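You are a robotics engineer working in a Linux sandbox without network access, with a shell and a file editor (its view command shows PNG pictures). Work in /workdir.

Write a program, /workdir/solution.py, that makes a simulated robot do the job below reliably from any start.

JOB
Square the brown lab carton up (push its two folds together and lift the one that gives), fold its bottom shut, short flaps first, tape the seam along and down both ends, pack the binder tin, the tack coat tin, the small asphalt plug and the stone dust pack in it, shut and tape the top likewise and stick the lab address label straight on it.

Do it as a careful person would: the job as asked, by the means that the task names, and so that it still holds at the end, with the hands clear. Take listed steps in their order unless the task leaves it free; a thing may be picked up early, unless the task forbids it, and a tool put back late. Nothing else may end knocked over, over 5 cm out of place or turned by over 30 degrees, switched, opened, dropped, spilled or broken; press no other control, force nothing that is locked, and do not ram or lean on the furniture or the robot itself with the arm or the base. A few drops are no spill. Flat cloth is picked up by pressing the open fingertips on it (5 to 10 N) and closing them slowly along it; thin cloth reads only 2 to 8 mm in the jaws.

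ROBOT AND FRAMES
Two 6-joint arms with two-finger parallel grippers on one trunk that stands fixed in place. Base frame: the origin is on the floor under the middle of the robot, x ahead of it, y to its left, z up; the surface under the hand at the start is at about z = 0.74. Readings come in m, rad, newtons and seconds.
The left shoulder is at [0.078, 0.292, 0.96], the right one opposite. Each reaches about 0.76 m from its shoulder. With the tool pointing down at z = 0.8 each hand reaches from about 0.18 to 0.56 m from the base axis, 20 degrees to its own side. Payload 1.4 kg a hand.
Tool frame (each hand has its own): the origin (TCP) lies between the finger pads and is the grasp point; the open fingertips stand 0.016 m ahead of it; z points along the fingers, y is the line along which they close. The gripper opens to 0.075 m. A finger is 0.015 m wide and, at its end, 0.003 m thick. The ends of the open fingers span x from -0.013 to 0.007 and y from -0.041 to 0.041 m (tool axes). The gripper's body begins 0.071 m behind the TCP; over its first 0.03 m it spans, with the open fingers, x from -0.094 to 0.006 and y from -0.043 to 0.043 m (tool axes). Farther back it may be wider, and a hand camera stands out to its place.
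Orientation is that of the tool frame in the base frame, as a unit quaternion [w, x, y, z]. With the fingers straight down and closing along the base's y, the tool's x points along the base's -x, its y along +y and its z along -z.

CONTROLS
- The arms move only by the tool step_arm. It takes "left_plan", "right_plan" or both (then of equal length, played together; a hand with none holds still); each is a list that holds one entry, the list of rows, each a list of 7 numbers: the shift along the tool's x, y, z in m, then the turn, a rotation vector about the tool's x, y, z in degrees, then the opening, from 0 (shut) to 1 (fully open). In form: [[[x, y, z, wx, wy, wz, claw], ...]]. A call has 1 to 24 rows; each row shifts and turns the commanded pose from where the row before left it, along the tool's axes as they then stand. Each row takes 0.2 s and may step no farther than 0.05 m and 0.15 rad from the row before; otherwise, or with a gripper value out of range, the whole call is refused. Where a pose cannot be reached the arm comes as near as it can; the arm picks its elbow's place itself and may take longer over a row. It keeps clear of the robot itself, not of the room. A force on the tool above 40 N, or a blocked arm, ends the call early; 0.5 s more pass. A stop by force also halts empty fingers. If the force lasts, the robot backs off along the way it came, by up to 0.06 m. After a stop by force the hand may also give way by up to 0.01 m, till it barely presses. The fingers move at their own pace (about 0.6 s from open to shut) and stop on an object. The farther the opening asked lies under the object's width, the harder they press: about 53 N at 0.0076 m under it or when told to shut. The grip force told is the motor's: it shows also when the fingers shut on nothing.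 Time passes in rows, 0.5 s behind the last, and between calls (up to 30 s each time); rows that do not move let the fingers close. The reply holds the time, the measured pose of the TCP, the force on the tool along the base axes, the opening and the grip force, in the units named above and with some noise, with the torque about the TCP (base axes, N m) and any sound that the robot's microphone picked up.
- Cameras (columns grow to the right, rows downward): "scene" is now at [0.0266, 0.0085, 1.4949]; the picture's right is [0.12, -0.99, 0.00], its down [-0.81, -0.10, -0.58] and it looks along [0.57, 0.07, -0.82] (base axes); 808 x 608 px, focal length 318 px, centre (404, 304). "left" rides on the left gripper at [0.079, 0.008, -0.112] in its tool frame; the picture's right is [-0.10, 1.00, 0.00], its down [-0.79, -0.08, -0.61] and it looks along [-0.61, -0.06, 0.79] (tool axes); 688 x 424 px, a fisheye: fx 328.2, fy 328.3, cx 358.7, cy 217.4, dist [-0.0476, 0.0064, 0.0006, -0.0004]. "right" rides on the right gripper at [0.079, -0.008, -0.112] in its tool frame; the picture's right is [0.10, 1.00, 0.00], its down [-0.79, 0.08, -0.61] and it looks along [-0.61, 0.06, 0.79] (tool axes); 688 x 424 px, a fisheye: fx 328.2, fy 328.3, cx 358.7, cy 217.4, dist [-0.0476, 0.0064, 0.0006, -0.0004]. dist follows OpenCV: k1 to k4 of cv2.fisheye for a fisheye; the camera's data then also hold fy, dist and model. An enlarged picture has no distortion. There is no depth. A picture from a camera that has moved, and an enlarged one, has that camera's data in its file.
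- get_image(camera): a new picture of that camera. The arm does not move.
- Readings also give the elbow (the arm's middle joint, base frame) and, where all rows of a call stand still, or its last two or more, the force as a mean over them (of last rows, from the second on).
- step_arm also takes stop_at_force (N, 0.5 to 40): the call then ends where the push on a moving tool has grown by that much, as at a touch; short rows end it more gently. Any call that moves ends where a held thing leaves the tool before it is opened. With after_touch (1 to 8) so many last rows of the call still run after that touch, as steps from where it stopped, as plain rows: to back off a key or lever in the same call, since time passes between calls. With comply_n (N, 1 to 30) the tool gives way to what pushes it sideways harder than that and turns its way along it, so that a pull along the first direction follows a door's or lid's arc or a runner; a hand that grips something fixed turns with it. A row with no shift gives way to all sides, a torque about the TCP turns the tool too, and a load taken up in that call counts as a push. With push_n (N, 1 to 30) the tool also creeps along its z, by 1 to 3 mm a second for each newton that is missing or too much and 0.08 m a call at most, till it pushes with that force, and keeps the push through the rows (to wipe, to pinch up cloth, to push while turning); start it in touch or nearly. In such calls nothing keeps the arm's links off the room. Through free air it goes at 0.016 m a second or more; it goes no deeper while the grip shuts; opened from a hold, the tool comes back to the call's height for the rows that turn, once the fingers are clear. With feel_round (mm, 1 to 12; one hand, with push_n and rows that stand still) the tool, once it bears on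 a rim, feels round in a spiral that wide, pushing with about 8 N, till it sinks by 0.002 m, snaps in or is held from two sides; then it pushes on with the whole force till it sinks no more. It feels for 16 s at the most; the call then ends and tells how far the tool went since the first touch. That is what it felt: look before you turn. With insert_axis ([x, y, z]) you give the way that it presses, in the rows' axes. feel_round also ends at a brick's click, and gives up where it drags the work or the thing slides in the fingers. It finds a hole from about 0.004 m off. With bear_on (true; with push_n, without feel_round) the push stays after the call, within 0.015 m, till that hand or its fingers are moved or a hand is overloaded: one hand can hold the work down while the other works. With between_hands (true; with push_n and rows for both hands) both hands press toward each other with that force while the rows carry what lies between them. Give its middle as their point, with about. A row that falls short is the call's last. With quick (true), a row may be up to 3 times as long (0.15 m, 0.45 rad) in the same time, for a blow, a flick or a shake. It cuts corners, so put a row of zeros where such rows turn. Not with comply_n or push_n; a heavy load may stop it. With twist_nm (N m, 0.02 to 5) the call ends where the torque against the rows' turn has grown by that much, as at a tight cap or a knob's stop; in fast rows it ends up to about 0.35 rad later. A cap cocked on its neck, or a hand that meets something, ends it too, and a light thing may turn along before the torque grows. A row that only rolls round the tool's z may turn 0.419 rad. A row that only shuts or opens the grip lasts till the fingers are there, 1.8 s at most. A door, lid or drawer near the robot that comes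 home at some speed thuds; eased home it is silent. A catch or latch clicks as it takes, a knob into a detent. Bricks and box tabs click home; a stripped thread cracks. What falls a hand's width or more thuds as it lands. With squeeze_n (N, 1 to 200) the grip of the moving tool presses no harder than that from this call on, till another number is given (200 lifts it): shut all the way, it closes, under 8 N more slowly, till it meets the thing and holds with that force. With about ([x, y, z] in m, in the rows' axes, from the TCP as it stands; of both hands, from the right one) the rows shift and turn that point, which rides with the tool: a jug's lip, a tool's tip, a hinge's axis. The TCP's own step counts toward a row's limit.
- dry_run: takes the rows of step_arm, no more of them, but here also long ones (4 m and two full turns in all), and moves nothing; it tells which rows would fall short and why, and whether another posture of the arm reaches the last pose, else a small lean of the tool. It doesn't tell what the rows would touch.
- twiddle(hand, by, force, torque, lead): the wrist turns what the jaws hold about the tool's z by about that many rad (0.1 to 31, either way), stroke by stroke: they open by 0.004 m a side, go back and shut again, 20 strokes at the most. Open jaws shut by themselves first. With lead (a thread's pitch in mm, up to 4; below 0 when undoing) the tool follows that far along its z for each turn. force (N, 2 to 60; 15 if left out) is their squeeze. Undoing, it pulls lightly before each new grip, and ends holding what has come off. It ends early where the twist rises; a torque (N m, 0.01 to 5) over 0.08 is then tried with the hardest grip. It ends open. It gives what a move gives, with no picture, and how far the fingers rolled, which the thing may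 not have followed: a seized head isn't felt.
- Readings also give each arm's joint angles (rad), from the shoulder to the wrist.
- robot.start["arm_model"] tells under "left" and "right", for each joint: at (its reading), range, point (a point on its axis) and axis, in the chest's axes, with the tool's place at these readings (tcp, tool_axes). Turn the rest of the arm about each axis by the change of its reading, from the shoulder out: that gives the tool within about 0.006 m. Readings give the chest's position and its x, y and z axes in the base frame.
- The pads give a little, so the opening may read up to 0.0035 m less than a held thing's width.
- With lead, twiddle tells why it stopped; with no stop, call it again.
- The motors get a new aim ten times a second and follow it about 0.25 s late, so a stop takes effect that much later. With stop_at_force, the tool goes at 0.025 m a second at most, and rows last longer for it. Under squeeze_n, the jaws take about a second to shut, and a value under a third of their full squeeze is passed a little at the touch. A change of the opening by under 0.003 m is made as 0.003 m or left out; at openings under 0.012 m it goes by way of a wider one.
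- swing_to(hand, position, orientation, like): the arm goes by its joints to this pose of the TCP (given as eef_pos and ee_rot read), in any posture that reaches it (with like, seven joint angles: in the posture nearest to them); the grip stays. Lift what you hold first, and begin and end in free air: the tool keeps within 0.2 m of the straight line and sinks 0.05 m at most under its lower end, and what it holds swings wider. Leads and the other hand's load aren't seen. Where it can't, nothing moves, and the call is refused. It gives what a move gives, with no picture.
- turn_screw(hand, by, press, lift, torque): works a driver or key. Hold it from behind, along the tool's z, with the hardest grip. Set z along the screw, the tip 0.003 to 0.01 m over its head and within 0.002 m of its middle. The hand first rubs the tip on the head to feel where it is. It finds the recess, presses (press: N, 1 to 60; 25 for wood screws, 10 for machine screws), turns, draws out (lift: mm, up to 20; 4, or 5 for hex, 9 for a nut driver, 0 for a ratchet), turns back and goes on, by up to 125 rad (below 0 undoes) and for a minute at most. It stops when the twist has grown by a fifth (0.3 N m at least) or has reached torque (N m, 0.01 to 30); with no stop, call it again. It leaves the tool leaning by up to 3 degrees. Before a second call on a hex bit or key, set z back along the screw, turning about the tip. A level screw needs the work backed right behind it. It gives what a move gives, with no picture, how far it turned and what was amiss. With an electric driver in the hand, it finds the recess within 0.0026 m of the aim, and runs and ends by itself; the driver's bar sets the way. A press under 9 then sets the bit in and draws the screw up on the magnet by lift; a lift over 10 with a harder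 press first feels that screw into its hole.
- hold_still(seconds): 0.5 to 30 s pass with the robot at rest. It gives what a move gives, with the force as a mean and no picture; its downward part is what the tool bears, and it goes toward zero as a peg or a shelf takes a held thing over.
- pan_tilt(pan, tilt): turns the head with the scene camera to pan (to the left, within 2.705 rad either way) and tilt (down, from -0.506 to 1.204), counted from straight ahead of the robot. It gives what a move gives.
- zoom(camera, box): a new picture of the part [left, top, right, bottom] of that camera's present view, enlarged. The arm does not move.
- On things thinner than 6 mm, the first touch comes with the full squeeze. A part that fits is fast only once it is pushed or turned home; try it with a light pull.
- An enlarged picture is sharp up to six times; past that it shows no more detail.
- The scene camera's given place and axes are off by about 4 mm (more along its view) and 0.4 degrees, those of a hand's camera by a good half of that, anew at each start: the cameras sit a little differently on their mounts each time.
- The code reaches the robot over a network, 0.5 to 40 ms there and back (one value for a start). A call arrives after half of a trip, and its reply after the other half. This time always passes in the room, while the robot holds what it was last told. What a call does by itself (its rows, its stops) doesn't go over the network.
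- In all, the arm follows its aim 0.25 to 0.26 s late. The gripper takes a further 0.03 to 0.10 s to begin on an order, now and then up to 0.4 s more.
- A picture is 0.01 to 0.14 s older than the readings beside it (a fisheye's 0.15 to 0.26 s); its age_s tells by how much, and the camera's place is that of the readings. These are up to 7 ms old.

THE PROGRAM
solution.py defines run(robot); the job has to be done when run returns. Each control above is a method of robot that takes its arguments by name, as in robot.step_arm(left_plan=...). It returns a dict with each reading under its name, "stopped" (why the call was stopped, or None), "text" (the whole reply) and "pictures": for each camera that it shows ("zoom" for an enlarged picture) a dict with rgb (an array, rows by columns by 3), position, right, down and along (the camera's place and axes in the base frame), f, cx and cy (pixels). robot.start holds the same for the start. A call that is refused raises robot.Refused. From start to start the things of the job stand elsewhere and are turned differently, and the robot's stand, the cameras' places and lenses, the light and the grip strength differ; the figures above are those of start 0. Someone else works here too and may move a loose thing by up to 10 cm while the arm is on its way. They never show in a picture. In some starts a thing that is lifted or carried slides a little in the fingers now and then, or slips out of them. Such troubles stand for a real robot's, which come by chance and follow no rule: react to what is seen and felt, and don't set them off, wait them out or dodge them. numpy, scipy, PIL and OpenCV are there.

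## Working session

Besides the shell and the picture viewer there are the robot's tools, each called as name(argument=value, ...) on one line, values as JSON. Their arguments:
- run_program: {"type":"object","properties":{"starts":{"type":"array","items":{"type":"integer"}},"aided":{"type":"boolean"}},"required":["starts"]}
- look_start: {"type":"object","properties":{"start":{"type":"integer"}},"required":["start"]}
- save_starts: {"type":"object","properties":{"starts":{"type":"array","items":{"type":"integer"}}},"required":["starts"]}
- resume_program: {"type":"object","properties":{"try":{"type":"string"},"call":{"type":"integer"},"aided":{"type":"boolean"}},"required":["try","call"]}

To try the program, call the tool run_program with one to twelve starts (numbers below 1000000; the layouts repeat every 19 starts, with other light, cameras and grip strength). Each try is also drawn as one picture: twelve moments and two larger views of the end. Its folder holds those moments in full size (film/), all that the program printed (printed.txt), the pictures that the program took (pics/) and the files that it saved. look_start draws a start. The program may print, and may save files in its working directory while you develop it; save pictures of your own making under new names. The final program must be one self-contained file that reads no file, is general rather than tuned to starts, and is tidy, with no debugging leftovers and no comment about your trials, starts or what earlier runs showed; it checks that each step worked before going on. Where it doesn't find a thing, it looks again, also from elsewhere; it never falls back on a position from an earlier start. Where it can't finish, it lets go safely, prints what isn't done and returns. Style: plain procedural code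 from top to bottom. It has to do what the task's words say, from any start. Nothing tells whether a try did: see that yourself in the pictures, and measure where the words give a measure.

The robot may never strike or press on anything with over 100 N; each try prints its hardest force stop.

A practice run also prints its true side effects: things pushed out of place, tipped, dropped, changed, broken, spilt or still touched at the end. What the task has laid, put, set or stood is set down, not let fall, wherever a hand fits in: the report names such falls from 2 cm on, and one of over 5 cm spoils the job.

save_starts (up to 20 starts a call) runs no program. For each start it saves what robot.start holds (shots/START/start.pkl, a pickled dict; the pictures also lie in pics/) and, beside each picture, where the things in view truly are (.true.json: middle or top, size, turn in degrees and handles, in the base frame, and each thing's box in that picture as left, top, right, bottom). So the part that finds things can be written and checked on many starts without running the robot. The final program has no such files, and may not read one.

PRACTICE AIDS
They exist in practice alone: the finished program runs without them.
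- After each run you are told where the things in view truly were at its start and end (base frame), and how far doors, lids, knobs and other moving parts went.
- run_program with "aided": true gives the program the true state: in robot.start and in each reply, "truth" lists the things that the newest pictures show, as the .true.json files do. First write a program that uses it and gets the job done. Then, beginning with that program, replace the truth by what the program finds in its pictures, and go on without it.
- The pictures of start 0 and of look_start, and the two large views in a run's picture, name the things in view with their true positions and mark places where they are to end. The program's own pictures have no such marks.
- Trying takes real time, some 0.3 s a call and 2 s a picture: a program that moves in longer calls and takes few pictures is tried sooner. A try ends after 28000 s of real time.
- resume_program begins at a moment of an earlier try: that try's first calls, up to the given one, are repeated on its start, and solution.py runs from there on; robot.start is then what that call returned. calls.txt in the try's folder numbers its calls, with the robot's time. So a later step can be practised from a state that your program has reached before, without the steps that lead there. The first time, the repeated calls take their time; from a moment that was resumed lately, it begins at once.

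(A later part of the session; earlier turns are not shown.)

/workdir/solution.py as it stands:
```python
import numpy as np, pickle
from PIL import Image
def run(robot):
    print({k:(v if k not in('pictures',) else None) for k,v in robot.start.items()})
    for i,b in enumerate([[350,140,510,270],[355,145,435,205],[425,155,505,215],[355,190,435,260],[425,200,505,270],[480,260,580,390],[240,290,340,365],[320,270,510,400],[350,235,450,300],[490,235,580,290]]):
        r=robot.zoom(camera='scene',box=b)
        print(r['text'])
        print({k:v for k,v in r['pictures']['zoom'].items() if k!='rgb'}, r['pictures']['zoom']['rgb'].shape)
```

View /workdir/runs/002_start0/pics/001_zoom.png

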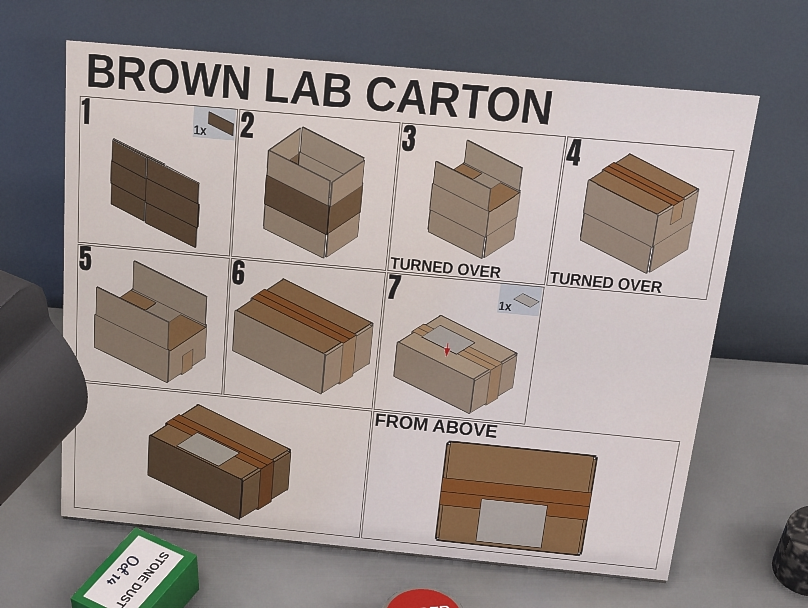

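View /workdir/runs/002_start0/pics/006_zoom.png

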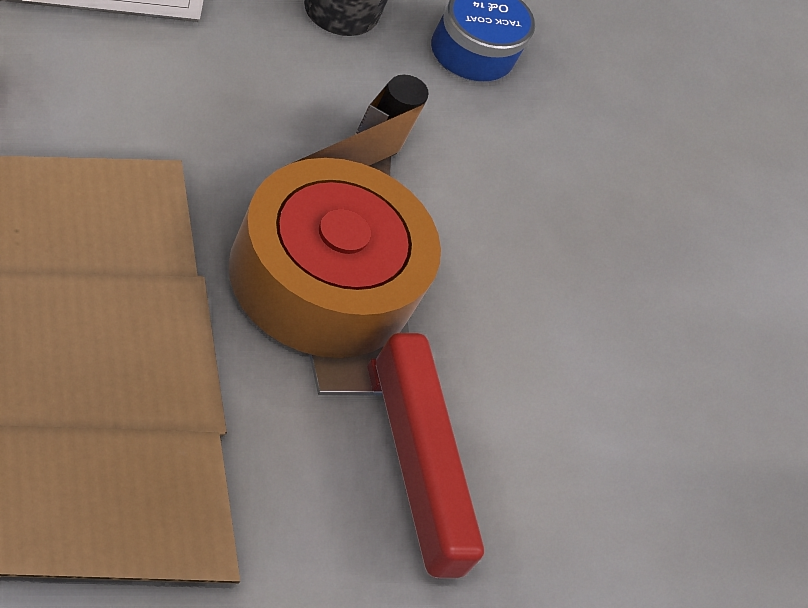

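View /workdir/runs/002_start0/pics/007_zoom.png

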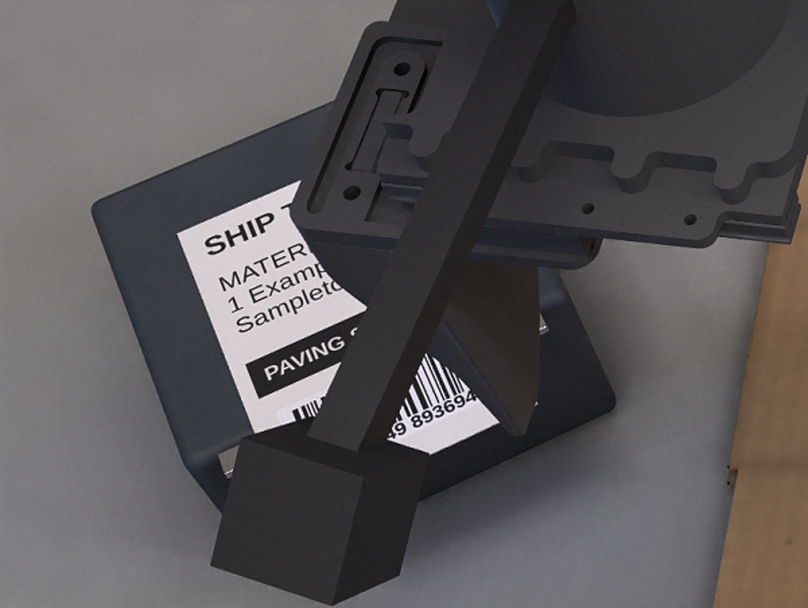

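View /workdir/runs/002_start0/pics/008_zoom.png

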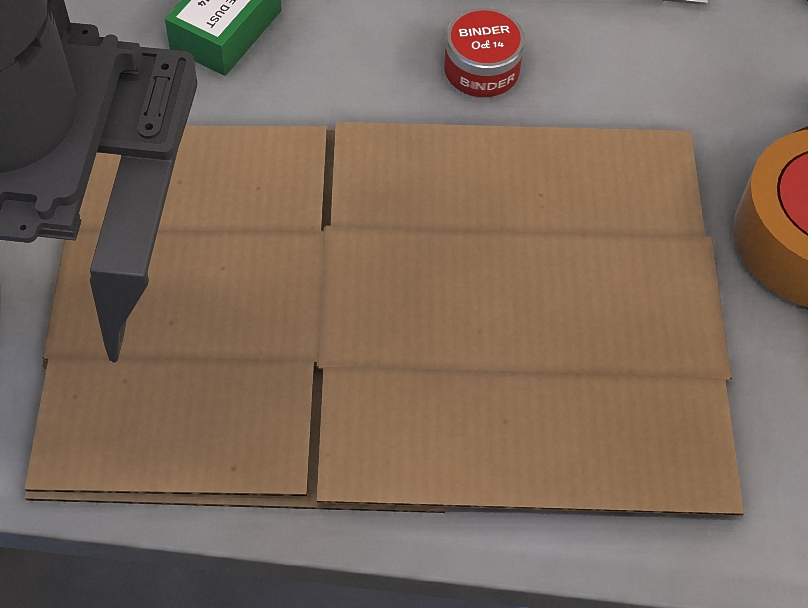

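View /workdir/runs/002_start0/film.png

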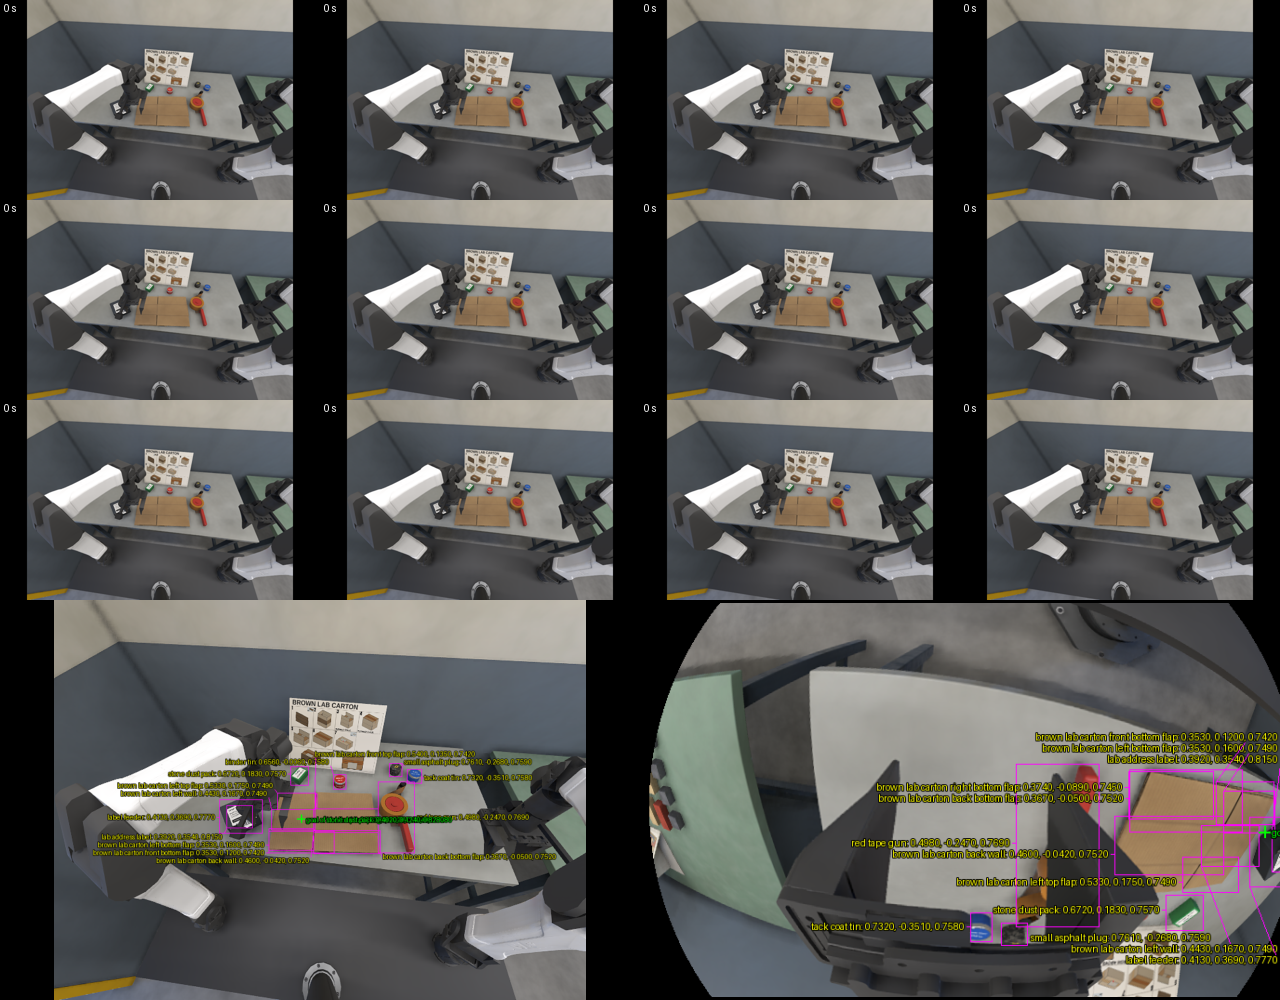

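```bash
cd /workdir; cat > /tmp/a.py <<'EOF'
import json,pickle,numpy as np
from PIL import Image
ims=[]
for s in range(19):
    T={}
    for c in('scene','left','right'):
        for t in json.load(open(f'shots/{s}/pics/000_{c}.true.json'))['things']: T.setdefault(t['name'],t)
    st=pickle.load(open(f'shots/{s}/start.pkl','rb'))
    print('==',s,st['left_eef_pos'],st['right_eef_pos'],st['head pan, tilt'],st['chest position'], [k for k in st if k not in('x',)] if s==0 else '')
    for n,t in T.items():
        if 'flap' in n: continue
        print('   ',n,t.get('centre',t.get('top')),t.get('size'),t.get('yaw'),t.get('pivot',''),t.get('now',''),t.get('handles',''))
    ims.append(Image.fromarray(st['pictures']['scene']['rgb']).crop((180,120,660,440)))
for k in range(2):
    W=Image.new('RGB',(480*3,320*4))
    for i,im in enumerate(ims[k*10:k*10+10]): W.paste(im,(480*(i%3),320*(i//3)))
    W.save(f'/tmp/all{k}.png')
EOF
python3 /tmp/a.py
```

```text
== 0 [0.2793, 0.1835, 1.0061] [0.2759, -0.4406, 0.9747] [0.117, 0.956] [0.0, 0.0001, 0.96] ['stopped', 'text', 'time', 'left_eef_pos', 'left_ee_rot', 'left_force', 'left_wrist_torque', 'left_grip_width', 'left_grasp_force', 'left_joint angles', 'left_elbow', 'right_eef_pos', 'right_ee_rot', 'right_force', 'right_wrist_torque', 'right_grip_width', 'right_grasp_force', 'right_joint angles', 'right_elbow', 'chest position', 'chest axes', 'head pan, tilt', 'pictures', 'arm_model']
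    binder tin [0.656, -0.006, 0.758] [0.055, 0.055, 0.036] -77.0   
    brown lab carton inside [0.402, 0.124, 0.828] [0.238, 0.158] -85.0   
    tack coat tin [0.732, -0.351, 0.758] [0.055, 0.055, 0.036] 88.0   
    small asphalt plug [0.761, -0.268, 0.759] [0.051, 0.051, 0.038] -18.0   
    stone dust pack [0.672, 0.183, 0.757] [0.075, 0.05, 0.034] 155.0   
    lab address label [0.392, 0.354, 0.815] [0.076, 0.114, 0.0] -53.0   
    brown lab carton left wall [0.443, 0.167, 0.749] None None [0.45, 0.083, 0.75] 2.0 
    label feeder [0.413, 0.369, 0.777] [0.12, 0.118, 0.075] -53.0   
    red tape gun [0.498, -0.247, 0.769] [0.307, 0.125, 0.058] 6.0   [[0.407, -0.275, 0.769]]
    brown lab carton back wall [0.46, -0.042, 0.752] None None [0.471, -0.166, 0.75] 178.0 
== 1 [0.3663, 0.2161, 0.9566] [0.2755, -0.447, 0.9554] [0.065, 0.862] [-0.0001, 0.0001, 0.9599] 
    binder tin [0.616, 0.18, 0.758] [0.055, 0.055, 0.036] -126.0   
    brown lab carton inside [0.365, 0.085, 0.828] [0.238, 0.158] -90.0   
    tack coat tin [0.627, -0.47, 0.758] [0.055, 0.055, 0.036] 18.0   
    small asphalt plug [0.698, -0.364, 0.759] [0.051, 0.051, 0.038] 2.0   
    stone dust pack [0.683, 0.318, 0.757] [0.075, 0.05, 0.034] -74.0   
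    lab address label [0.405, 0.33, 0.815] [0.076, 0.114, 0.0] -90.0   
    label feeder [0.431, 0.33, 0.777] [0.12, 0.118, 0.075] -90.0   
    brown lab carton left wall [0.41, 0.125, 0.749] None None [0.41, 0.04, 0.75] 2.0 
    red tape gun [0.416, -0.321, 0.769] [0.307, 0.125, 0.058] 10.0   [[0.327, -0.354, 0.769]]
    brown lab carton back wall [0.41, -0.085, 0.752] None None [0.41, -0.21, 0.75] 178.0 
== 2 [0.2792, 0.2806, 0.9908] [0.3072, -0.3762, 0.9534] [0.138, 0.976] [-0.0001, -0.0, 0.9599] 
    binder tin [0.487, 0.138, 0.758] [0.055, 0.055, 0.036] 17.0   
    brown lab carton inside [0.265, 0.185, 0.828] [0.238, 0.158] -90.0   
    tack coat tin [0.569, -0.209, 0.758] [0.055, 0.055, 0.036] -170.0   
    small asphalt plug [0.502, 0.033, 0.759] [0.051, 0.051, 0.038] -97.0   
    stone dust pack [0.525, 0.234, 0.757] [0.075, 0.05, 0.034] -141.0   
    lab address label [0.305, 0.43, 0.815] [0.076, 0.114, 0.0] -90.0   
    red tape gun [0.316, -0.221, 0.769] [0.307, 0.125, 0.058] 10.0   [[0.227, -0.254, 0.769]]
    brown lab carton left wall [0.31, 0.225, 0.749] None None [0.31, 0.14, 0.75] 2.0 
    label feeder [0.331, 0.43, 0.777] [0.12, 0.118, 0.075] -90.0   
    brown lab carton back wall [0.31, 0.015, 0.752] None None [0.31, -0.11, 0.75] 178.0 
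== 3 [0.3424, 0.1983, 0.9565] [0.2707, -0.4484, 1.0122] [0.052, 1.183] [-0.0001, -0.0, 0.9601] 
    brown lab carton [0.315, 0.061, 0.742] [0.25, 0.101, 0.004] -87.0   
    binder tin [0.54, 0.124, 0.758] [0.055, 0.055, 0.036] 32.0   
    brown lab carton inside [0.27, 0.059, 0.828] [0.238, 0.158] -87.0   
    tack coat tin [0.613, -0.465, 0.758] [0.055, 0.055, 0.036] 55.0   
    small asphalt plug [0.649, -0.342, 0.759] [0.051, 0.051, 0.038] 49.0   
    stone dust pack [0.528, 0.357, 0.757] [0.075, 0.05, 0.034] -125.0   
    lab address label [0.306, 0.287, 0.815] [0.076, 0.114, 0.0] -82.0   
    label feeder [0.331, 0.291, 0.777] [0.12, 0.118, 0.075] -82.0   
    brown lab carton left wall [0.313, 0.101, 0.749] None None [0.317, 0.016, 0.75] 2.0 
    red tape gun [0.322, -0.344, 0.769] [0.307, 0.125, 0.058] 6.0   [[0.23, -0.37, 0.769]]
    brown lab carton back wall [0.324, -0.108, 0.752] None None [0.33, -0.233, 0.75] 178.0 
== 4 [0.3124, 0.2411, 0.9567] [0.2667, -0.0606, 0.9565] [0.066, 0.976] [0.0001, -0.0001, 0.9601] 
    brown lab carton [0.41, 0.085, 0.742] [0.25, 0.101, 0.004] -90.0   
    binder tin [0.669, 0.335, 0.758] [0.055, 0.055, 0.036] -121.0   
    brown lab carton inside [0.365, 0.085, 0.828] [0.238, 0.158] -90.0   
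    tack coat tin [0.685, -0.439, 0.758] [0.055, 0.055, 0.036] 27.0   
    small asphalt plug [0.619, 0.047, 0.759] [0.051, 0.051, 0.038] 9.0   
    stone dust pack [0.559, 0.416, 0.757] [0.075, 0.05, 0.034] -168.0   
    lab address label [0.405, 0.33, 0.815] [0.076, 0.114, 0.0] -90.0   
    label feeder [0.431, 0.33, 0.777] [0.12, 0.118, 0.075] -90.0   
    brown lab carton back wall [0.41, -0.085, 0.752] None None [0.41, -0.21, 0.75] 178.0 
    brown lab carton left wall [0.41, 0.125, 0.749] None None [0.41, 0.04, 0.75] 2.0 
== 5 [0.3253, 0.2219, 0.9948] [0.2963, -0.4012, 0.957] [0.12, 0.988] [-0.0, -0.0001, 0.9601] 
    binder tin [0.556, 0.331, 0.758] [0.055, 0.055, 0.036] -143.0   
    brown lab carton inside [0.265, 0.085, 0.828] [0.238, 0.158] -90.0   
    tack coat tin [0.539, -0.409, 0.758] [0.055, 0.055, 0.036] -17.0   
    small asphalt plug [0.524, -0.067, 0.759] [0.051, 0.051, 0.038] -109.0   
    stone dust pack [0.437, 0.457, 0.757] [0.075, 0.05, 0.034] 95.0   
    lab address label [0.305, 0.33, 0.815] [0.076, 0.114, 0.0] -90.0   
    red tape gun [0.316, -0.321, 0.769] [0.307, 0.125, 0.058] 10.0   [[0.227, -0.354, 0.769]]
    label feeder [0.331, 0.33, 0.777] [0.12, 0.118, 0.075] -90.0   
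    brown lab carton left wall [0.31, 0.125, 0.749] None None [0.31, 0.04, 0.75] 2.0 
    brown lab carton right wall [0.31, -0.125, 0.745] None None [0.31, -0.04, 0.743] 2.0 
== 6 [0.3174, 0.2331, 0.9563] [0.269, -0.0471, 0.9564] [0.215, 0.965] [-0.0, 0.0001, 0.96] 
    brown lab carton [0.468, 0.139, 0.742] [0.25, 0.101, 0.004] -63.0   
    binder tin [0.634, 0.363, 0.758] [0.055, 0.055, 0.036] -71.0   
    brown lab carton inside [0.428, 0.118, 0.828] [0.238, 0.158] -63.0   
    tack coat tin [0.758, -0.34, 0.758] [0.055, 0.055, 0.036] -39.0   
    small asphalt plug [0.664, 0.184, 0.759] [0.051, 0.051, 0.038] 172.0   
    stone dust pack [0.536, 0.384, 0.757] [0.075, 0.05, 0.034] -13.0   
    lab address label [0.39, 0.436, 0.815] [0.076, 0.114, 0.0] -88.0   
    brown lab carton left wall [0.449, 0.174, 0.749] None None [0.488, 0.099, 0.75] 2.0 
    label feeder [0.416, 0.437, 0.777] [0.12, 0.118, 0.075] -88.0   
    brown lab carton back wall [0.546, -0.012, 0.752] None None [0.603, -0.123, 0.75] 178.0 
    red tape gun [0.498, -0.233, 0.769] [0.307, 0.125, 0.058] 9.0   [[0.408, -0.264, 0.769]]
== 7 [0.2717, 0.4563, 0.9914] [0.3168, -0.5402, 0.9555] [-0.155, 0.885] [0.0, -0.0001, 0.9599] 
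    brown lab carton [0.359, 0.018, 0.742] [0.25, 0.101, 0.004] -74.0   
    binder tin [0.655, 0.188, 0.758] [0.055, 0.055, 0.036] -65.0   
    brown lab carton inside [0.316, 0.006, 0.828] [0.238, 0.158] -74.0   
    tack coat tin [0.535, -0.553, 0.758] [0.055, 0.055, 0.036] 60.0   
    small asphalt plug [0.681, -0.452, 0.759] [0.051, 0.051, 0.038] 163.0   
    stone dust pack [0.707, 0.271, 0.757] [0.075, 0.05, 0.034] 6.0   
    lab address label [0.426, 0.268, 0.815] [0.076, 0.114, 0.0] -97.0   
    red tape gun [0.426, -0.363, 0.769] [0.307, 0.125, 0.058] 9.0   [[0.336, -0.394, 0.769]]
    label feeder [0.451, 0.265, 0.777] [0.12, 0.118, 0.075] -97.0   
    brown lab carton right wall [0.417, -0.184, 0.745] None None [0.393, -0.102, 0.743] 2.0 
    brown lab carton back wall [0.406, -0.146, 0.752] None None [0.44, -0.266, 0.75] 178.0 
== 8 [0.3432, 0.1944, 0.9568] [0.2627, -0.0716, 1.0064] [0.129, 1.087] [-0.0, 0.0001, 0.9601] 
    brown lab carton [0.309, 0.019, 0.742] [0.25, 0.101, 0.004] -68.0   
    binder tin [0.521, 0.065, 0.758] [0.055, 0.055, 0.036] 112.0   
    brown lab carton inside [0.268, 0.002, 0.828] [0.238, 0.158] -68.0   
    tack coat tin [0.735, -0.369, 0.758] [0.055, 0.055, 0.036] -139.0   
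    small asphalt plug [0.556, -0.046, 0.759] [0.051, 0.051, 0.038] 47.0   
    stone dust pack [0.498, 0.401, 0.757] [0.075, 0.05, 0.034] -98.0   
    lab address label [0.254, 0.316, 0.815] [0.076, 0.114, 0.0] -107.0   
    label feeder [0.279, 0.309, 0.777] [0.12, 0.118, 0.075] -107.0   
    brown lab carton left wall [0.294, 0.056, 0.749] None None [0.326, -0.022, 0.75] 2.0 
    brown lab carton back wall [0.373, -0.138, 0.752] None None [0.42, -0.254, 0.75] 178.0 
== 9 [0.3088, 0.2468, 1.0249] [0.2703, -0.0412, 0.9567] [0.115, 0.946] [0.0001, 0.0001, 0.96] 
    binder tin [0.692, 0.063, 0.758] [0.055, 0.055, 0.036] -178.0   
    brown lab carton inside [0.415, 0.135, 0.828] [0.238, 0.158] -90.0   
    tack coat tin [0.658, -0.103, 0.758] [0.055, 0.055, 0.036] 163.0   
    small asphalt plug [0.718, -0.337, 0.759] [0.051, 0.051, 0.038] -10.0   
    stone dust pack [0.635, 0.306, 0.757] [0.075, 0.05, 0.034] -151.0   
    lab address label [0.455, 0.38, 0.815] [0.076, 0.114, 0.0] -90.0   
    brown lab carton back wall [0.46, -0.035, 0.752] None None [0.46, -0.16, 0.75] 178.0 
    brown lab carton left wall [0.46, 0.175, 0.749] None None [0.46, 0.09, 0.75] 2.0 
    label feeder [0.481, 0.38, 0.777] [0.12, 0.118, 0.075] -90.0   
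    red tape gun [0.466, -0.271, 0.769] [0.307, 0.125, 0.058] 10.0   [[0.377, -0.304, 0.769]]
== 10 [0.3052, 0.2928, 1.0099] [0.27, 0.0348, 0.957] [0.23, 1.04] [-0.0001, -0.0, 0.9601] 
    binder tin [0.347, 0.547, 0.758] [0.055, 0.055, 0.036] -78.0   
    brown lab carton inside [0.283, 0.208, 0.828] [0.238, 0.158] -90.0   
    tack coat tin [0.656, -0.29, 0.758] [0.055, 0.055, 0.036] 117.0   
    small asphalt plug [0.56, -0.188, 0.759] [0.051, 0.051, 0.038] -101.0   
    stone dust pack [0.513, 0.344, 0.757] [0.075, 0.05, 0.034] -96.0   
    lab address label [0.294, 0.417, 0.815] [0.076, 0.114, 0.0] -88.0   
    brown lab carton back wall [0.329, 0.039, 0.752] None None [0.33, -0.086, 0.75] 178.0 
    label feeder [0.32, 0.418, 0.777] [0.12, 0.118, 0.075] -88.0   
    brown lab carton left wall [0.328, 0.249, 0.749] None None [0.328, 0.164, 0.75] 2.0 
    red tape gun [0.321, -0.225, 0.769] [0.307, 0.125, 0.058] 2.0   [[0.229, -0.245, 0.769]]
== 11 [0.3613, 0.3139, 0.9567] [0.2726, -0.0031, 0.9565] [0.182, 1.005] [-0.0001, 0.0001, 0.9601] 
    binder tin [0.319, 0.402, 0.758] [0.055, 0.055, 0.036] 87.0   
    brown lab carton inside [0.379, 0.201, 0.828] [0.238, 0.158] -111.0   
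    tack coat tin [0.723, -0.347, 0.758] [0.055, 0.055, 0.036] -122.0   
    small asphalt plug [0.7, -0.252, 0.759] [0.051, 0.051, 0.038] 38.0   
    stone dust pack [0.633, 0.569, 0.757] [0.075, 0.05, 0.034] 8.0   
    lab address label [0.429, 0.453, 0.815] [0.076, 0.114, 0.0] -57.0   
    brown lab carton back wall [0.361, 0.026, 0.752] None None [0.316, -0.091, 0.75] 178.0 
    brown lab carton left wall [0.435, 0.223, 0.749] None None [0.405, 0.143, 0.75] 2.0 
    label feeder [0.451, 0.467, 0.777] [0.12, 0.118, 0.075] -57.0   
    red tape gun [0.407, -0.206, 0.769] [0.307, 0.125, 0.058] 10.0   [[0.318, -0.239, 0.769]]
== 12 [0.3042, 0.2528, 0.9983] [0.2711, -0.0356, 0.9792] [0.279, 1.054] [-0.0, 0.0001, 0.96] 
    binder tin [0.532, 0.199, 0.758] [0.055, 0.055, 0.036] -29.0   
    brown lab carton inside [0.237, 0.151, 0.828] [0.238, 0.158] -84.0   
    tack coat tin [0.542, -0.246, 0.758] [0.055, 0.055, 0.036] -83.0   
    small asphalt plug [0.532, 0.101, 0.759] [0.051, 0.051, 0.038] -101.0   
    stone dust pack [0.634, 0.309, 0.757] [0.075, 0.05, 0.034] -11.0   
    lab address label [0.377, 0.385, 0.815] [0.076, 0.114, 0.0] -95.0   
    brown lab carton back wall [0.3, -0.013, 0.752] None None [0.313, -0.138, 0.75] 178.0 
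    brown lab carton left wall [0.277, 0.195, 0.749] None None [0.286, 0.111, 0.75] 2.0 
    label feeder [0.403, 0.383, 0.777] [0.12, 0.118, 0.075] -95.0   
    red tape gun [0.314, -0.261, 0.769] [0.307, 0.125, 0.058] 8.0   [[0.224, -0.291, 0.769]]
== 13 [0.31, 0.3579, 0.957] [0.2721, 0.0115, 0.9567] [0.288, 1.093] [0.0, -0.0, 0.96] 
    brown lab carton [0.3, 0.156, 0.742] [0.25, 0.101, 0.004] -78.0   
    binder tin [0.473, 0.306, 0.758] [0.055, 0.055, 0.036] -99.0   
    brown lab carton inside [0.257, 0.147, 0.828] [0.238, 0.158] -78.0   
    tack coat tin [0.552, -0.271, 0.758] [0.055, 0.055, 0.036] -71.0   
    small asphalt plug [0.519, 0.143, 0.759] [0.051, 0.051, 0.038] -48.0   
    stone dust pack [0.46, 0.507, 0.757] [0.075, 0.05, 0.034] 3.0   
    lab address label [0.289, 0.402, 0.815] [0.076, 0.114, 0.0] -126.0   
    label feeder [0.31, 0.387, 0.777] [0.12, 0.118, 0.075] -126.0   
    brown lab carton back wall [0.336, -0.01, 0.752] None None [0.363, -0.132, 0.75] 178.0 
    brown lab carton left wall [0.292, 0.195, 0.749] None None [0.31, 0.112, 0.75] 2.0 
== 14 [0.2617, 0.0754, 1.0166] [0.2417, -0.4848, 1.0073] [0.033, 1.028] [-0.0, -0.0, 0.9601] 
    binder tin [0.556, -0.017, 0.758] [0.055, 0.055, 0.036] -48.0   
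    brown lab carton inside [0.274, -0.002, 0.828] [0.238, 0.158] -90.0   
    tack coat tin [0.63, -0.575, 0.758] [0.055, 0.055, 0.036] 38.0   
    small asphalt plug [0.633, -0.367, 0.759] [0.051, 0.051, 0.038] -10.0   
    stone dust pack [0.588, 0.238, 0.757] [0.075, 0.05, 0.034] 1.0   
    lab address label [0.357, 0.256, 0.815] [0.076, 0.114, 0.0] -98.0   
    brown lab carton left wall [0.319, 0.038, 0.749] None None [0.318, -0.048, 0.75] 2.0 
    red tape gun [0.361, -0.389, 0.769] [0.307, 0.125, 0.058] 8.0   [[0.271, -0.42, 0.769]]
    label feeder [0.382, 0.252, 0.777] [0.12, 0.118, 0.075] -98.0   
    brown lab carton back wall [0.317, -0.172, 0.752] None None [0.316, -0.297, 0.75] 178.0 
== 15 [0.3738, 0.3015, 0.9569] [0.2693, -0.0512, 0.9566] [0.134, 1.016] [0.0001, 0.0, 0.9601] 
    brown lab carton [0.371, 0.133, 0.742] [0.25, 0.101, 0.004] -97.0   
    binder tin [0.568, 0.136, 0.758] [0.055, 0.055, 0.036] -117.0   
    brown lab carton inside [0.327, 0.138, 0.828] [0.238, 0.158] -97.0   
    tack coat tin [0.683, -0.219, 0.758] [0.055, 0.055, 0.036] -133.0   
    small asphalt plug [0.639, -0.422, 0.759] [0.051, 0.051, 0.038] 140.0   
    stone dust pack [0.604, 0.483, 0.757] [0.075, 0.05, 0.034] 136.0   
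    lab address label [0.438, 0.444, 0.815] [0.076, 0.114, 0.0] -106.0   
    brown lab carton back wall [0.351, -0.036, 0.752] None None [0.336, -0.16, 0.75] 178.0 
    label feeder [0.463, 0.437, 0.777] [0.12, 0.118, 0.075] -106.0   
    brown lab carton left wall [0.376, 0.173, 0.749] None None [0.366, 0.088, 0.75] 2.0 
== 16 [0.3318, 0.2163, 0.9562] [0.2968, -0.4106, 0.9562] [0.229, 0.953] [-0.0, -0.0002, 0.9599] 
    binder tin [0.312, 0.409, 0.758] [0.055, 0.055, 0.036] 113.0   
    brown lab carton inside [0.365, 0.135, 0.828] [0.238, 0.158] -90.0   
    tack coat tin [0.579, -0.419, 0.758] [0.055, 0.055, 0.036] -116.0   
    small asphalt plug [0.667, -0.263, 0.759] [0.051, 0.051, 0.038] -162.0   
    stone dust pack [0.609, 0.333, 0.757] [0.075, 0.05, 0.034] -176.0   
    lab address label [0.405, 0.38, 0.815] [0.076, 0.114, 0.0] -90.0   
    brown lab carton left wall [0.41, 0.175, 0.749] None None [0.41, 0.09, 0.75] 2.0 
    label feeder [0.431, 0.38, 0.777] [0.12, 0.118, 0.075] -90.0   
    red tape gun [0.416, -0.271, 0.769] [0.307, 0.125, 0.058] 10.0   [[0.327, -0.304, 0.769]]
    brown lab carton back wall [0.41, -0.035, 0.752] None None [0.41, -0.16, 0.75] 178.0 
== 17 [0.3244, 0.2264, 0.9574] [0.3171, -0.1014, 0.9567] [-0.14, 1.077] [-0.0001, 0.0001, 0.96] 
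    brown lab carton [0.32, 0.037, 0.742] [0.25, 0.101, 0.004] -88.0   
    binder tin [0.544, 0.196, 0.758] [0.055, 0.055, 0.036] -95.0   
    brown lab carton inside [0.275, 0.035, 0.828] [0.238, 0.158] -88.0   
    tack coat tin [0.454, -0.572, 0.758] [0.055, 0.055, 0.036] 105.0   
    small asphalt plug [0.574, 0.062, 0.759] [0.051, 0.051, 0.038] 178.0   
    stone dust pack [0.644, 0.352, 0.757] [0.075, 0.05, 0.034] 139.0   
    lab address label [0.388, 0.285, 0.815] [0.076, 0.114, 0.0] -55.0   
    brown lab carton back wall [0.327, -0.132, 0.752] None None [0.332, -0.257, 0.75] 178.0 
    label feeder [0.409, 0.3, 0.777] [0.12, 0.118, 0.075] -55.0   
    brown lab carton left wall [0.318, 0.077, 0.749] None None [0.322, -0.008, 0.75] 2.0 
== 18 [0.2435, 0.4899, 0.988] [0.2789, -0.4385, 0.981] [-0.084, 1.201] [-0.0, 0.0001, 0.9602] 
    brown lab carton [0.31, 0.035, 0.742] [0.25, 0.101, 0.004] -90.0   
    binder tin [0.567, 0.276, 0.758] [0.055, 0.055, 0.036] -70.0   
    brown lab carton inside [0.265, 0.035, 0.828] [0.238, 0.158] -90.0   
    tack coat tin [0.532, -0.224, 0.758] [0.055, 0.055, 0.036] 24.0   
    small asphalt plug [0.568, -0.425, 0.759] [0.051, 0.051, 0.038] 172.0   
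    stone dust pack [0.447, 0.361, 0.757] [0.075, 0.05, 0.034] 159.0   
    lab address label [0.305, 0.28, 0.815] [0.076, 0.114, 0.0] -90.0   
    red tape gun [0.316, -0.371, 0.769] [0.307, 0.125, 0.058] 10.0   [[0.227, -0.404, 0.769]]
    label feeder [0.331, 0.28, 0.777] [0.12, 0.118, 0.075] -90.0   
    brown lab carton right wall [0.31, -0.175, 0.745] None None [0.31, -0.09, 0.743] 2.0 
    brown lab carton back wall [0.31, -0.135, 0.752] None None [0.31, -0.26, 0.75] 178.0 
```

View /tmp/all0.png

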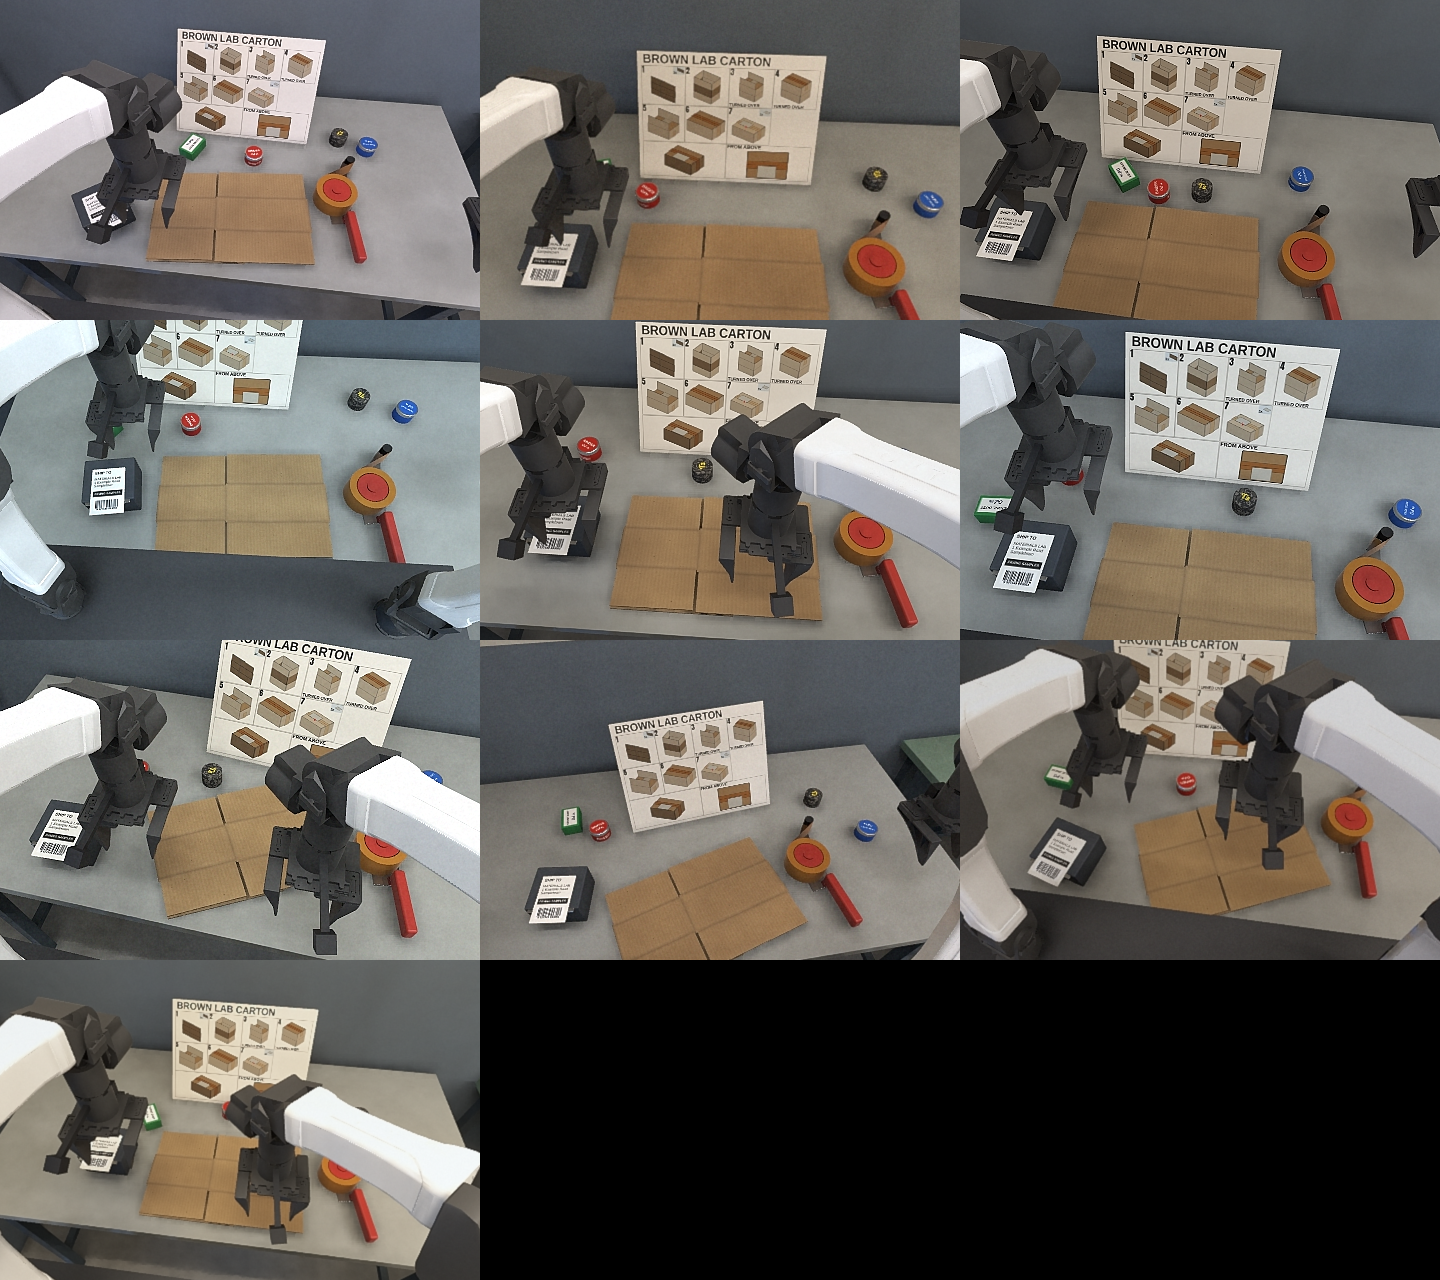

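View /tmp/all1.png

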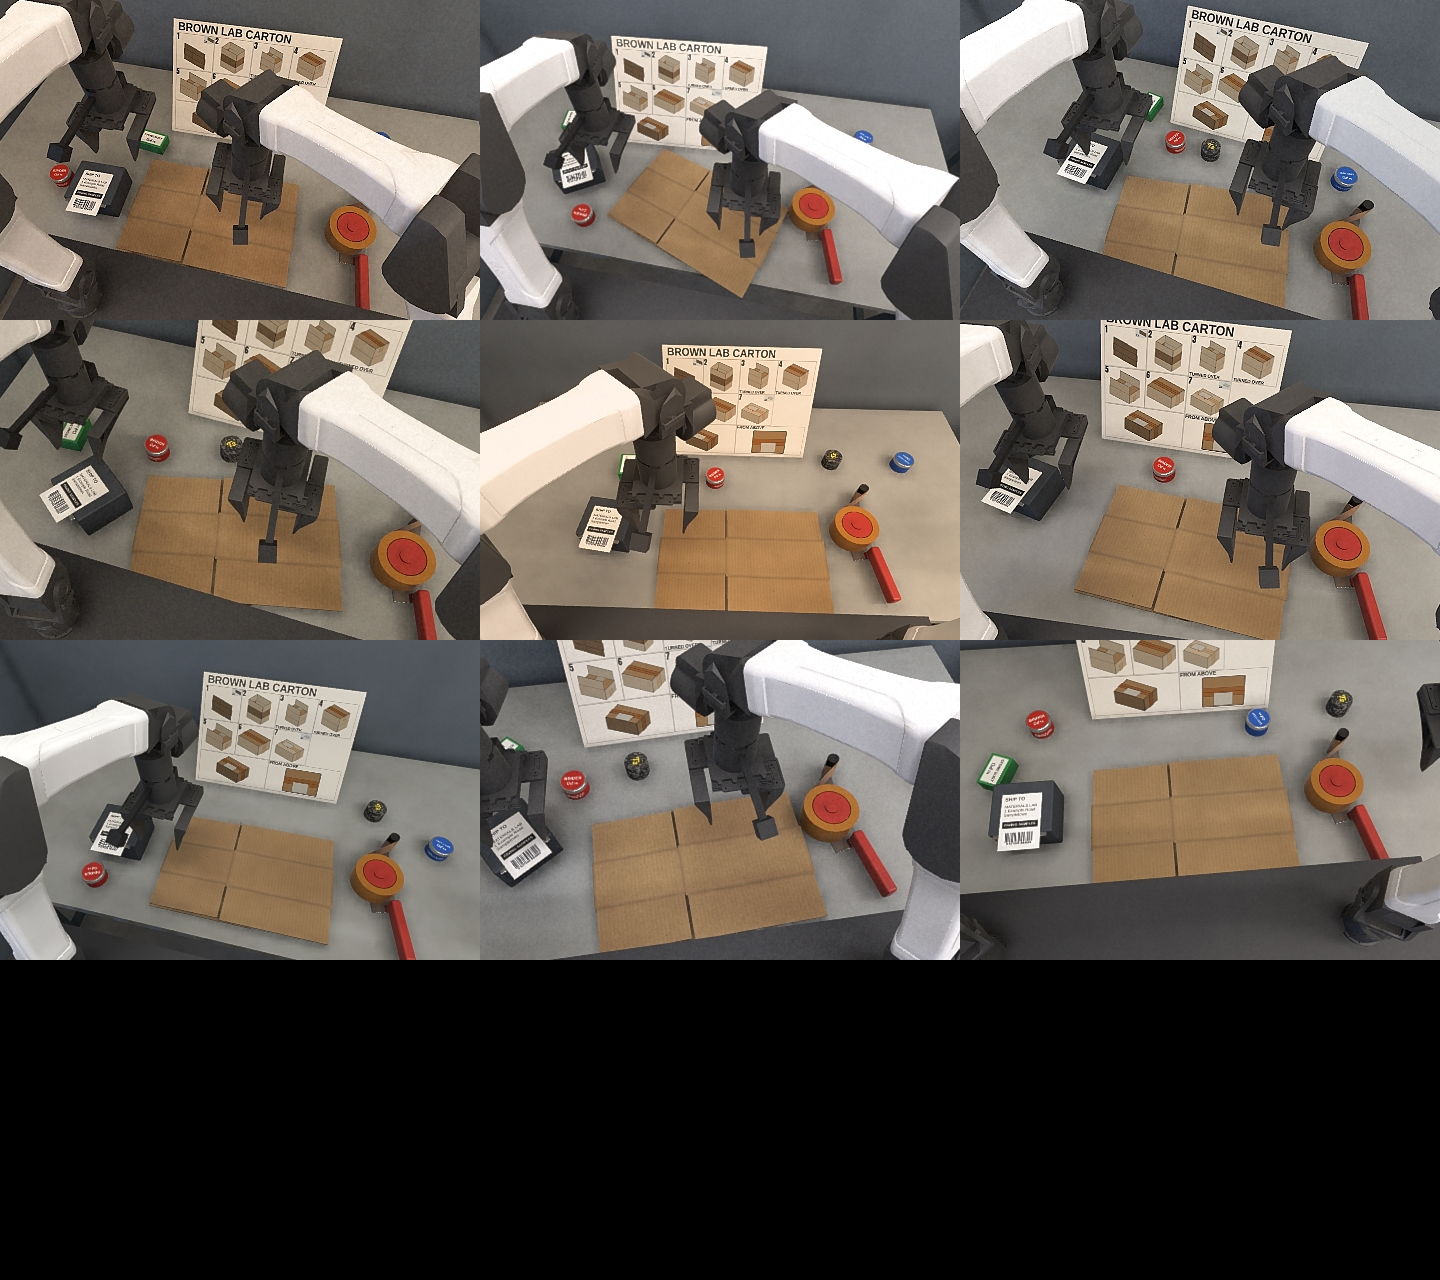

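```bash
mkdir -p /workdir/dev; cd /workdir/dev; cat > kin.py <<'EOF'
import numpy as np
from scipy.spatial.transform import Rotation as Rot

SIDE = {"left": 1.0, "right": -1.0}
LOW = np.array([-2.583, -1.535, 0.035, -1.535, -1.535, -2.059])
HIGH = np.array([2.583, 2.059, 3.054, 1.535, 1.535, 2.059])
UPPER, FORE, FORE_BEND, WRIST, HAND, CRANK = 0.2639, 0.2522, 0.2402, 0.074, 0.1662, 0.044


def unit(v):
    v = np.asarray(v, float)
    return v / np.linalg.norm(v)


def rot(axis, deg):
    return Rot.from_rotvec(unit(axis) * np.radians(deg)).as_matrix()


def fk(hand, q):
    """q: azimuth, shoulder, elbow, wrist pitch, wrist yaw, roll. Gives TCP, axes and joint points."""
    az = q[0]
    r = np.array([np.cos(az), np.sin(az), 0.0]); n = np.array([-r[1], r[0], 0.0]); up = np.array([0, 0, 1.0])
    d = lambda a: r * np.sin(a) + up * np.cos(a)
    s = np.array([0.06, 0.3 * SIDE[hand], 0.96]) + 0.02 * r
    e = s + UPPER * d(q[1])
    w = e + FORE * d(q[1] + q[2] - FORE_BEND)
    ph = q[1] + q[2] + q[3]
    c = w + WRIST * d(ph)
    z = d(ph) * np.cos(q[4]) + n * np.sin(q[4])
    x0 = d(ph + np.pi / 2); y0 = np.cross(z, x0)
    x = x0 * np.cos(q[5]) + y0 * np.sin(q[5])
    R = np.column_stack([x, np.cross(z, x), z])
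    return c + HAND * z + CRANK * x, R, [s, e, w, c]


def ik(hand, p, R):
    z, x = R[:, 2], R[:, 0]
    c = np.asarray(p) - HAND * z - CRANK * x - np.array([0.06, 0.3 * SIDE[hand], 0.96])
    az = np.arctan2(c[1], c[0])
    r = np.array([np.cos(az), np.sin(az), 0.0]); n = np.array([-r[1], r[0], 0.0])
    yaw = np.arcsin(np.clip(z @ n, -1, 1))
    ph = np.arctan2(z @ r, z[2]) % (2 * np.pi)
    if ph > 1.75 * np.pi:
        ph -= 2 * np.pi
    x0 = r * np.cos(ph) - np.array([0, 0, 1.0]) * np.sin(ph)
    roll = np.arctan2(x @ np.cross(z, x0), x @ x0)
    u, v = c @ r - 0.02 - WRIST * np.sin(ph), c[2] - WRIST * np.cos(ph)
    cs = (u * u + v * v - UPPER ** 2 - FORE ** 2) / (2 * UPPER * FORE)
    if abs(cs) > 1:
        return None
    b = np.arccos(cs)
    sh = np.arctan2(u, v) - np.arctan2(FORE * np.sin(b), UPPER + FORE * cs)
    el = b + FORE_BEND
    return np.array([az, sh, el, ph - sh - el, yaw, roll])


def margin(hand, p, R):
    q = ik(hand, p, R)
    if q is None:
        return -1.0
    return min(np.min(q - LOW), np.min(HIGH - q), q[2] - FORE_BEND - 0.15)
EOF
python3 - <<'EOF'
import sys; sys.path.insert(0,'/workdir/dev')
from kin import *
import pickle
for s in (0,3,10,18):
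  st=pickle.load(open(f'/workdir/shots/{s}/start.pkl','rb'))
  for h in('left','right'):
    w,x,y,z=st[h+'_ee_rot']; R=Rot.from_quat([x,y,z,w]).as_matrix()
    q=ik(h,st[h+'_eef_pos'],R)
    print(h,q.round(3),st[h+'_joint angles'], (fk(h,q)[0]-st[h+'_eef_pos']).round(5))
EOF
cat > base0.py <<'EOF'
import time, pickle, os
class S: pass
def pose_of(r,h):
    w,x,y,z=r[h+'_ee_rot']
    return np.array(r[h+'_eef_pos']),Rot.from_quat([x,y,z,w]).as_matrix()
def quat(R):
    x,y,z,w=Rot.from_matrix(R).as_quat(); return [w,x,y,z]
DOWN=np.diag([-1.0,1,-1])
EOF
cat > e1.py <<'EOF'
def run(robot):
    np.set_printoptions(precision=4,suppress=True,linewidth=200)
    print(os.getcwd(), os.path.exists('/workdir/dev/kin.py'), os.listdir('.'))
    t=time.time()
    def show(tag,r,h='right'):
        p,R=pose_of(r,h)
        print(tag,round(time.time()-t,1),r['time'],p,np.degrees(Rot.from_matrix(R@DOWN.T).as_rotvec()).round(1),r[h+'_force'],r['stopped'],list(r.get('pictures',{})))
    show('start',robot.start)
    r=robot.step_arm(right_plan=[[[0,0,0,0,0,0,1]]*2]); show('still',r); print(r['text'])
    for i in range(3):
        r=robot.step_arm(right_plan=[[[-0.02,0,0,0,0,0,1]]*2]); show('fwd .04',r)
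    for i in range(3):
        r=robot.step_arm(right_plan=[[[0,0,0,0,0,0,1]]*2]); show('still',r)
    for i in range(6):
        r=robot.step_arm(right_plan=[[[0,0.002,0,0,0,0,1]]]); show('left .002',r)
    for i in range(6):
        r=robot.step_arm(right_plan=[[[0,0,-0.002,0,0,0,1]]]); show('up .002',r)
    for i in range(6):
        r=robot.step_arm(right_plan=[[[0,0,0.002,0,0,0,1]]]); show('down .002',r)
    r=robot.swing_to(hand='left',position=[0.25,0.5,1.0],orientation=quat(rot([0,0,1],40)@DOWN)); show('swing',r,'left'); print(r['text'][:300])
    for P,Rr in [([0.55,-0.25,0.88],DOWN),([0.56,-0.33,0.84],rot([0,0,1],70)@DOWN),([0.58,-0.17,0.84],rot([0,0,1],-70)@DOWN),([0.42,-0.27,0.9],DOWN)]:
        r=robot.swing_to(hand='right',position=P,orientation=quat(Rr)); show('swing %s'%P,r)
        r=robot.get_image(camera='right'); show('img',r)
    print(r['text'])
    r=robot.dry_run(right_plan=[[[0,0,-0.3,0,0,0,1]]]); print(r)
    r=robot.swing_to(hand='right',position=[0.25,-0.5,1.0],orientation=quat(rot([0,0,1],-40)@DOWN)); show('swing',r)
    robot.get_image(camera='scene')
    robot.zoom(camera='scene',box=[490,265,550,310])
    robot.zoom(camera='scene',box=[240,290,340,365])
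EOF
cat kin.py base0.py e1.py > ../solution.py
```

```text
left [-0.419  0.065  1.654  1.423  0.004 -0.415] [0.419, 0.065, 0.0, 1.655, 1.424, 1.574, 0.417] [ 0. -0.  0.]
right [-0.49   0.084  1.759  1.293 -0.011 -0.488] [-0.49, 0.084, 0.0, 1.758, 1.293, 1.581, -0.489] [ 0. -0.  0.]
left [-0.305  0.271  1.609  1.263  0.006 -0.305] [0.304, 0.271, 0.0, 1.611, 1.262, 1.576, 0.304] [ 0. -0. -0.]
right [-0.521  0.084  1.61   1.438 -0.013 -0.517] [-0.52, 0.086, 0.0, 1.607, 1.44, 1.583, -0.517] [ 0.  0. -0.]
left [-0.028  0.087  1.62   1.453  0.005 -0.028] [0.026, 0.086, 0.0, 1.62, 1.454, 1.574, 0.028] [-0.  0. -0.]
right [0.921 0.604 1.128 1.413 0.002 0.917] [0.922, 0.604, 0.0, 1.129, 1.412, 1.569, 0.918] [-0. -0. -0.]
left [0.688 0.084 1.707 1.342 0.014 0.686] [-0.688, 0.084, 0.0, 1.707, 1.342, 1.585, -0.686] [0. 0. 0.]
right [-0.478  0.087  1.731  1.315 -0.013 -0.472] [-0.478, 0.086, 0.0, 1.731, 1.314, 1.585, -0.473] [-0.  0. -0.]
```

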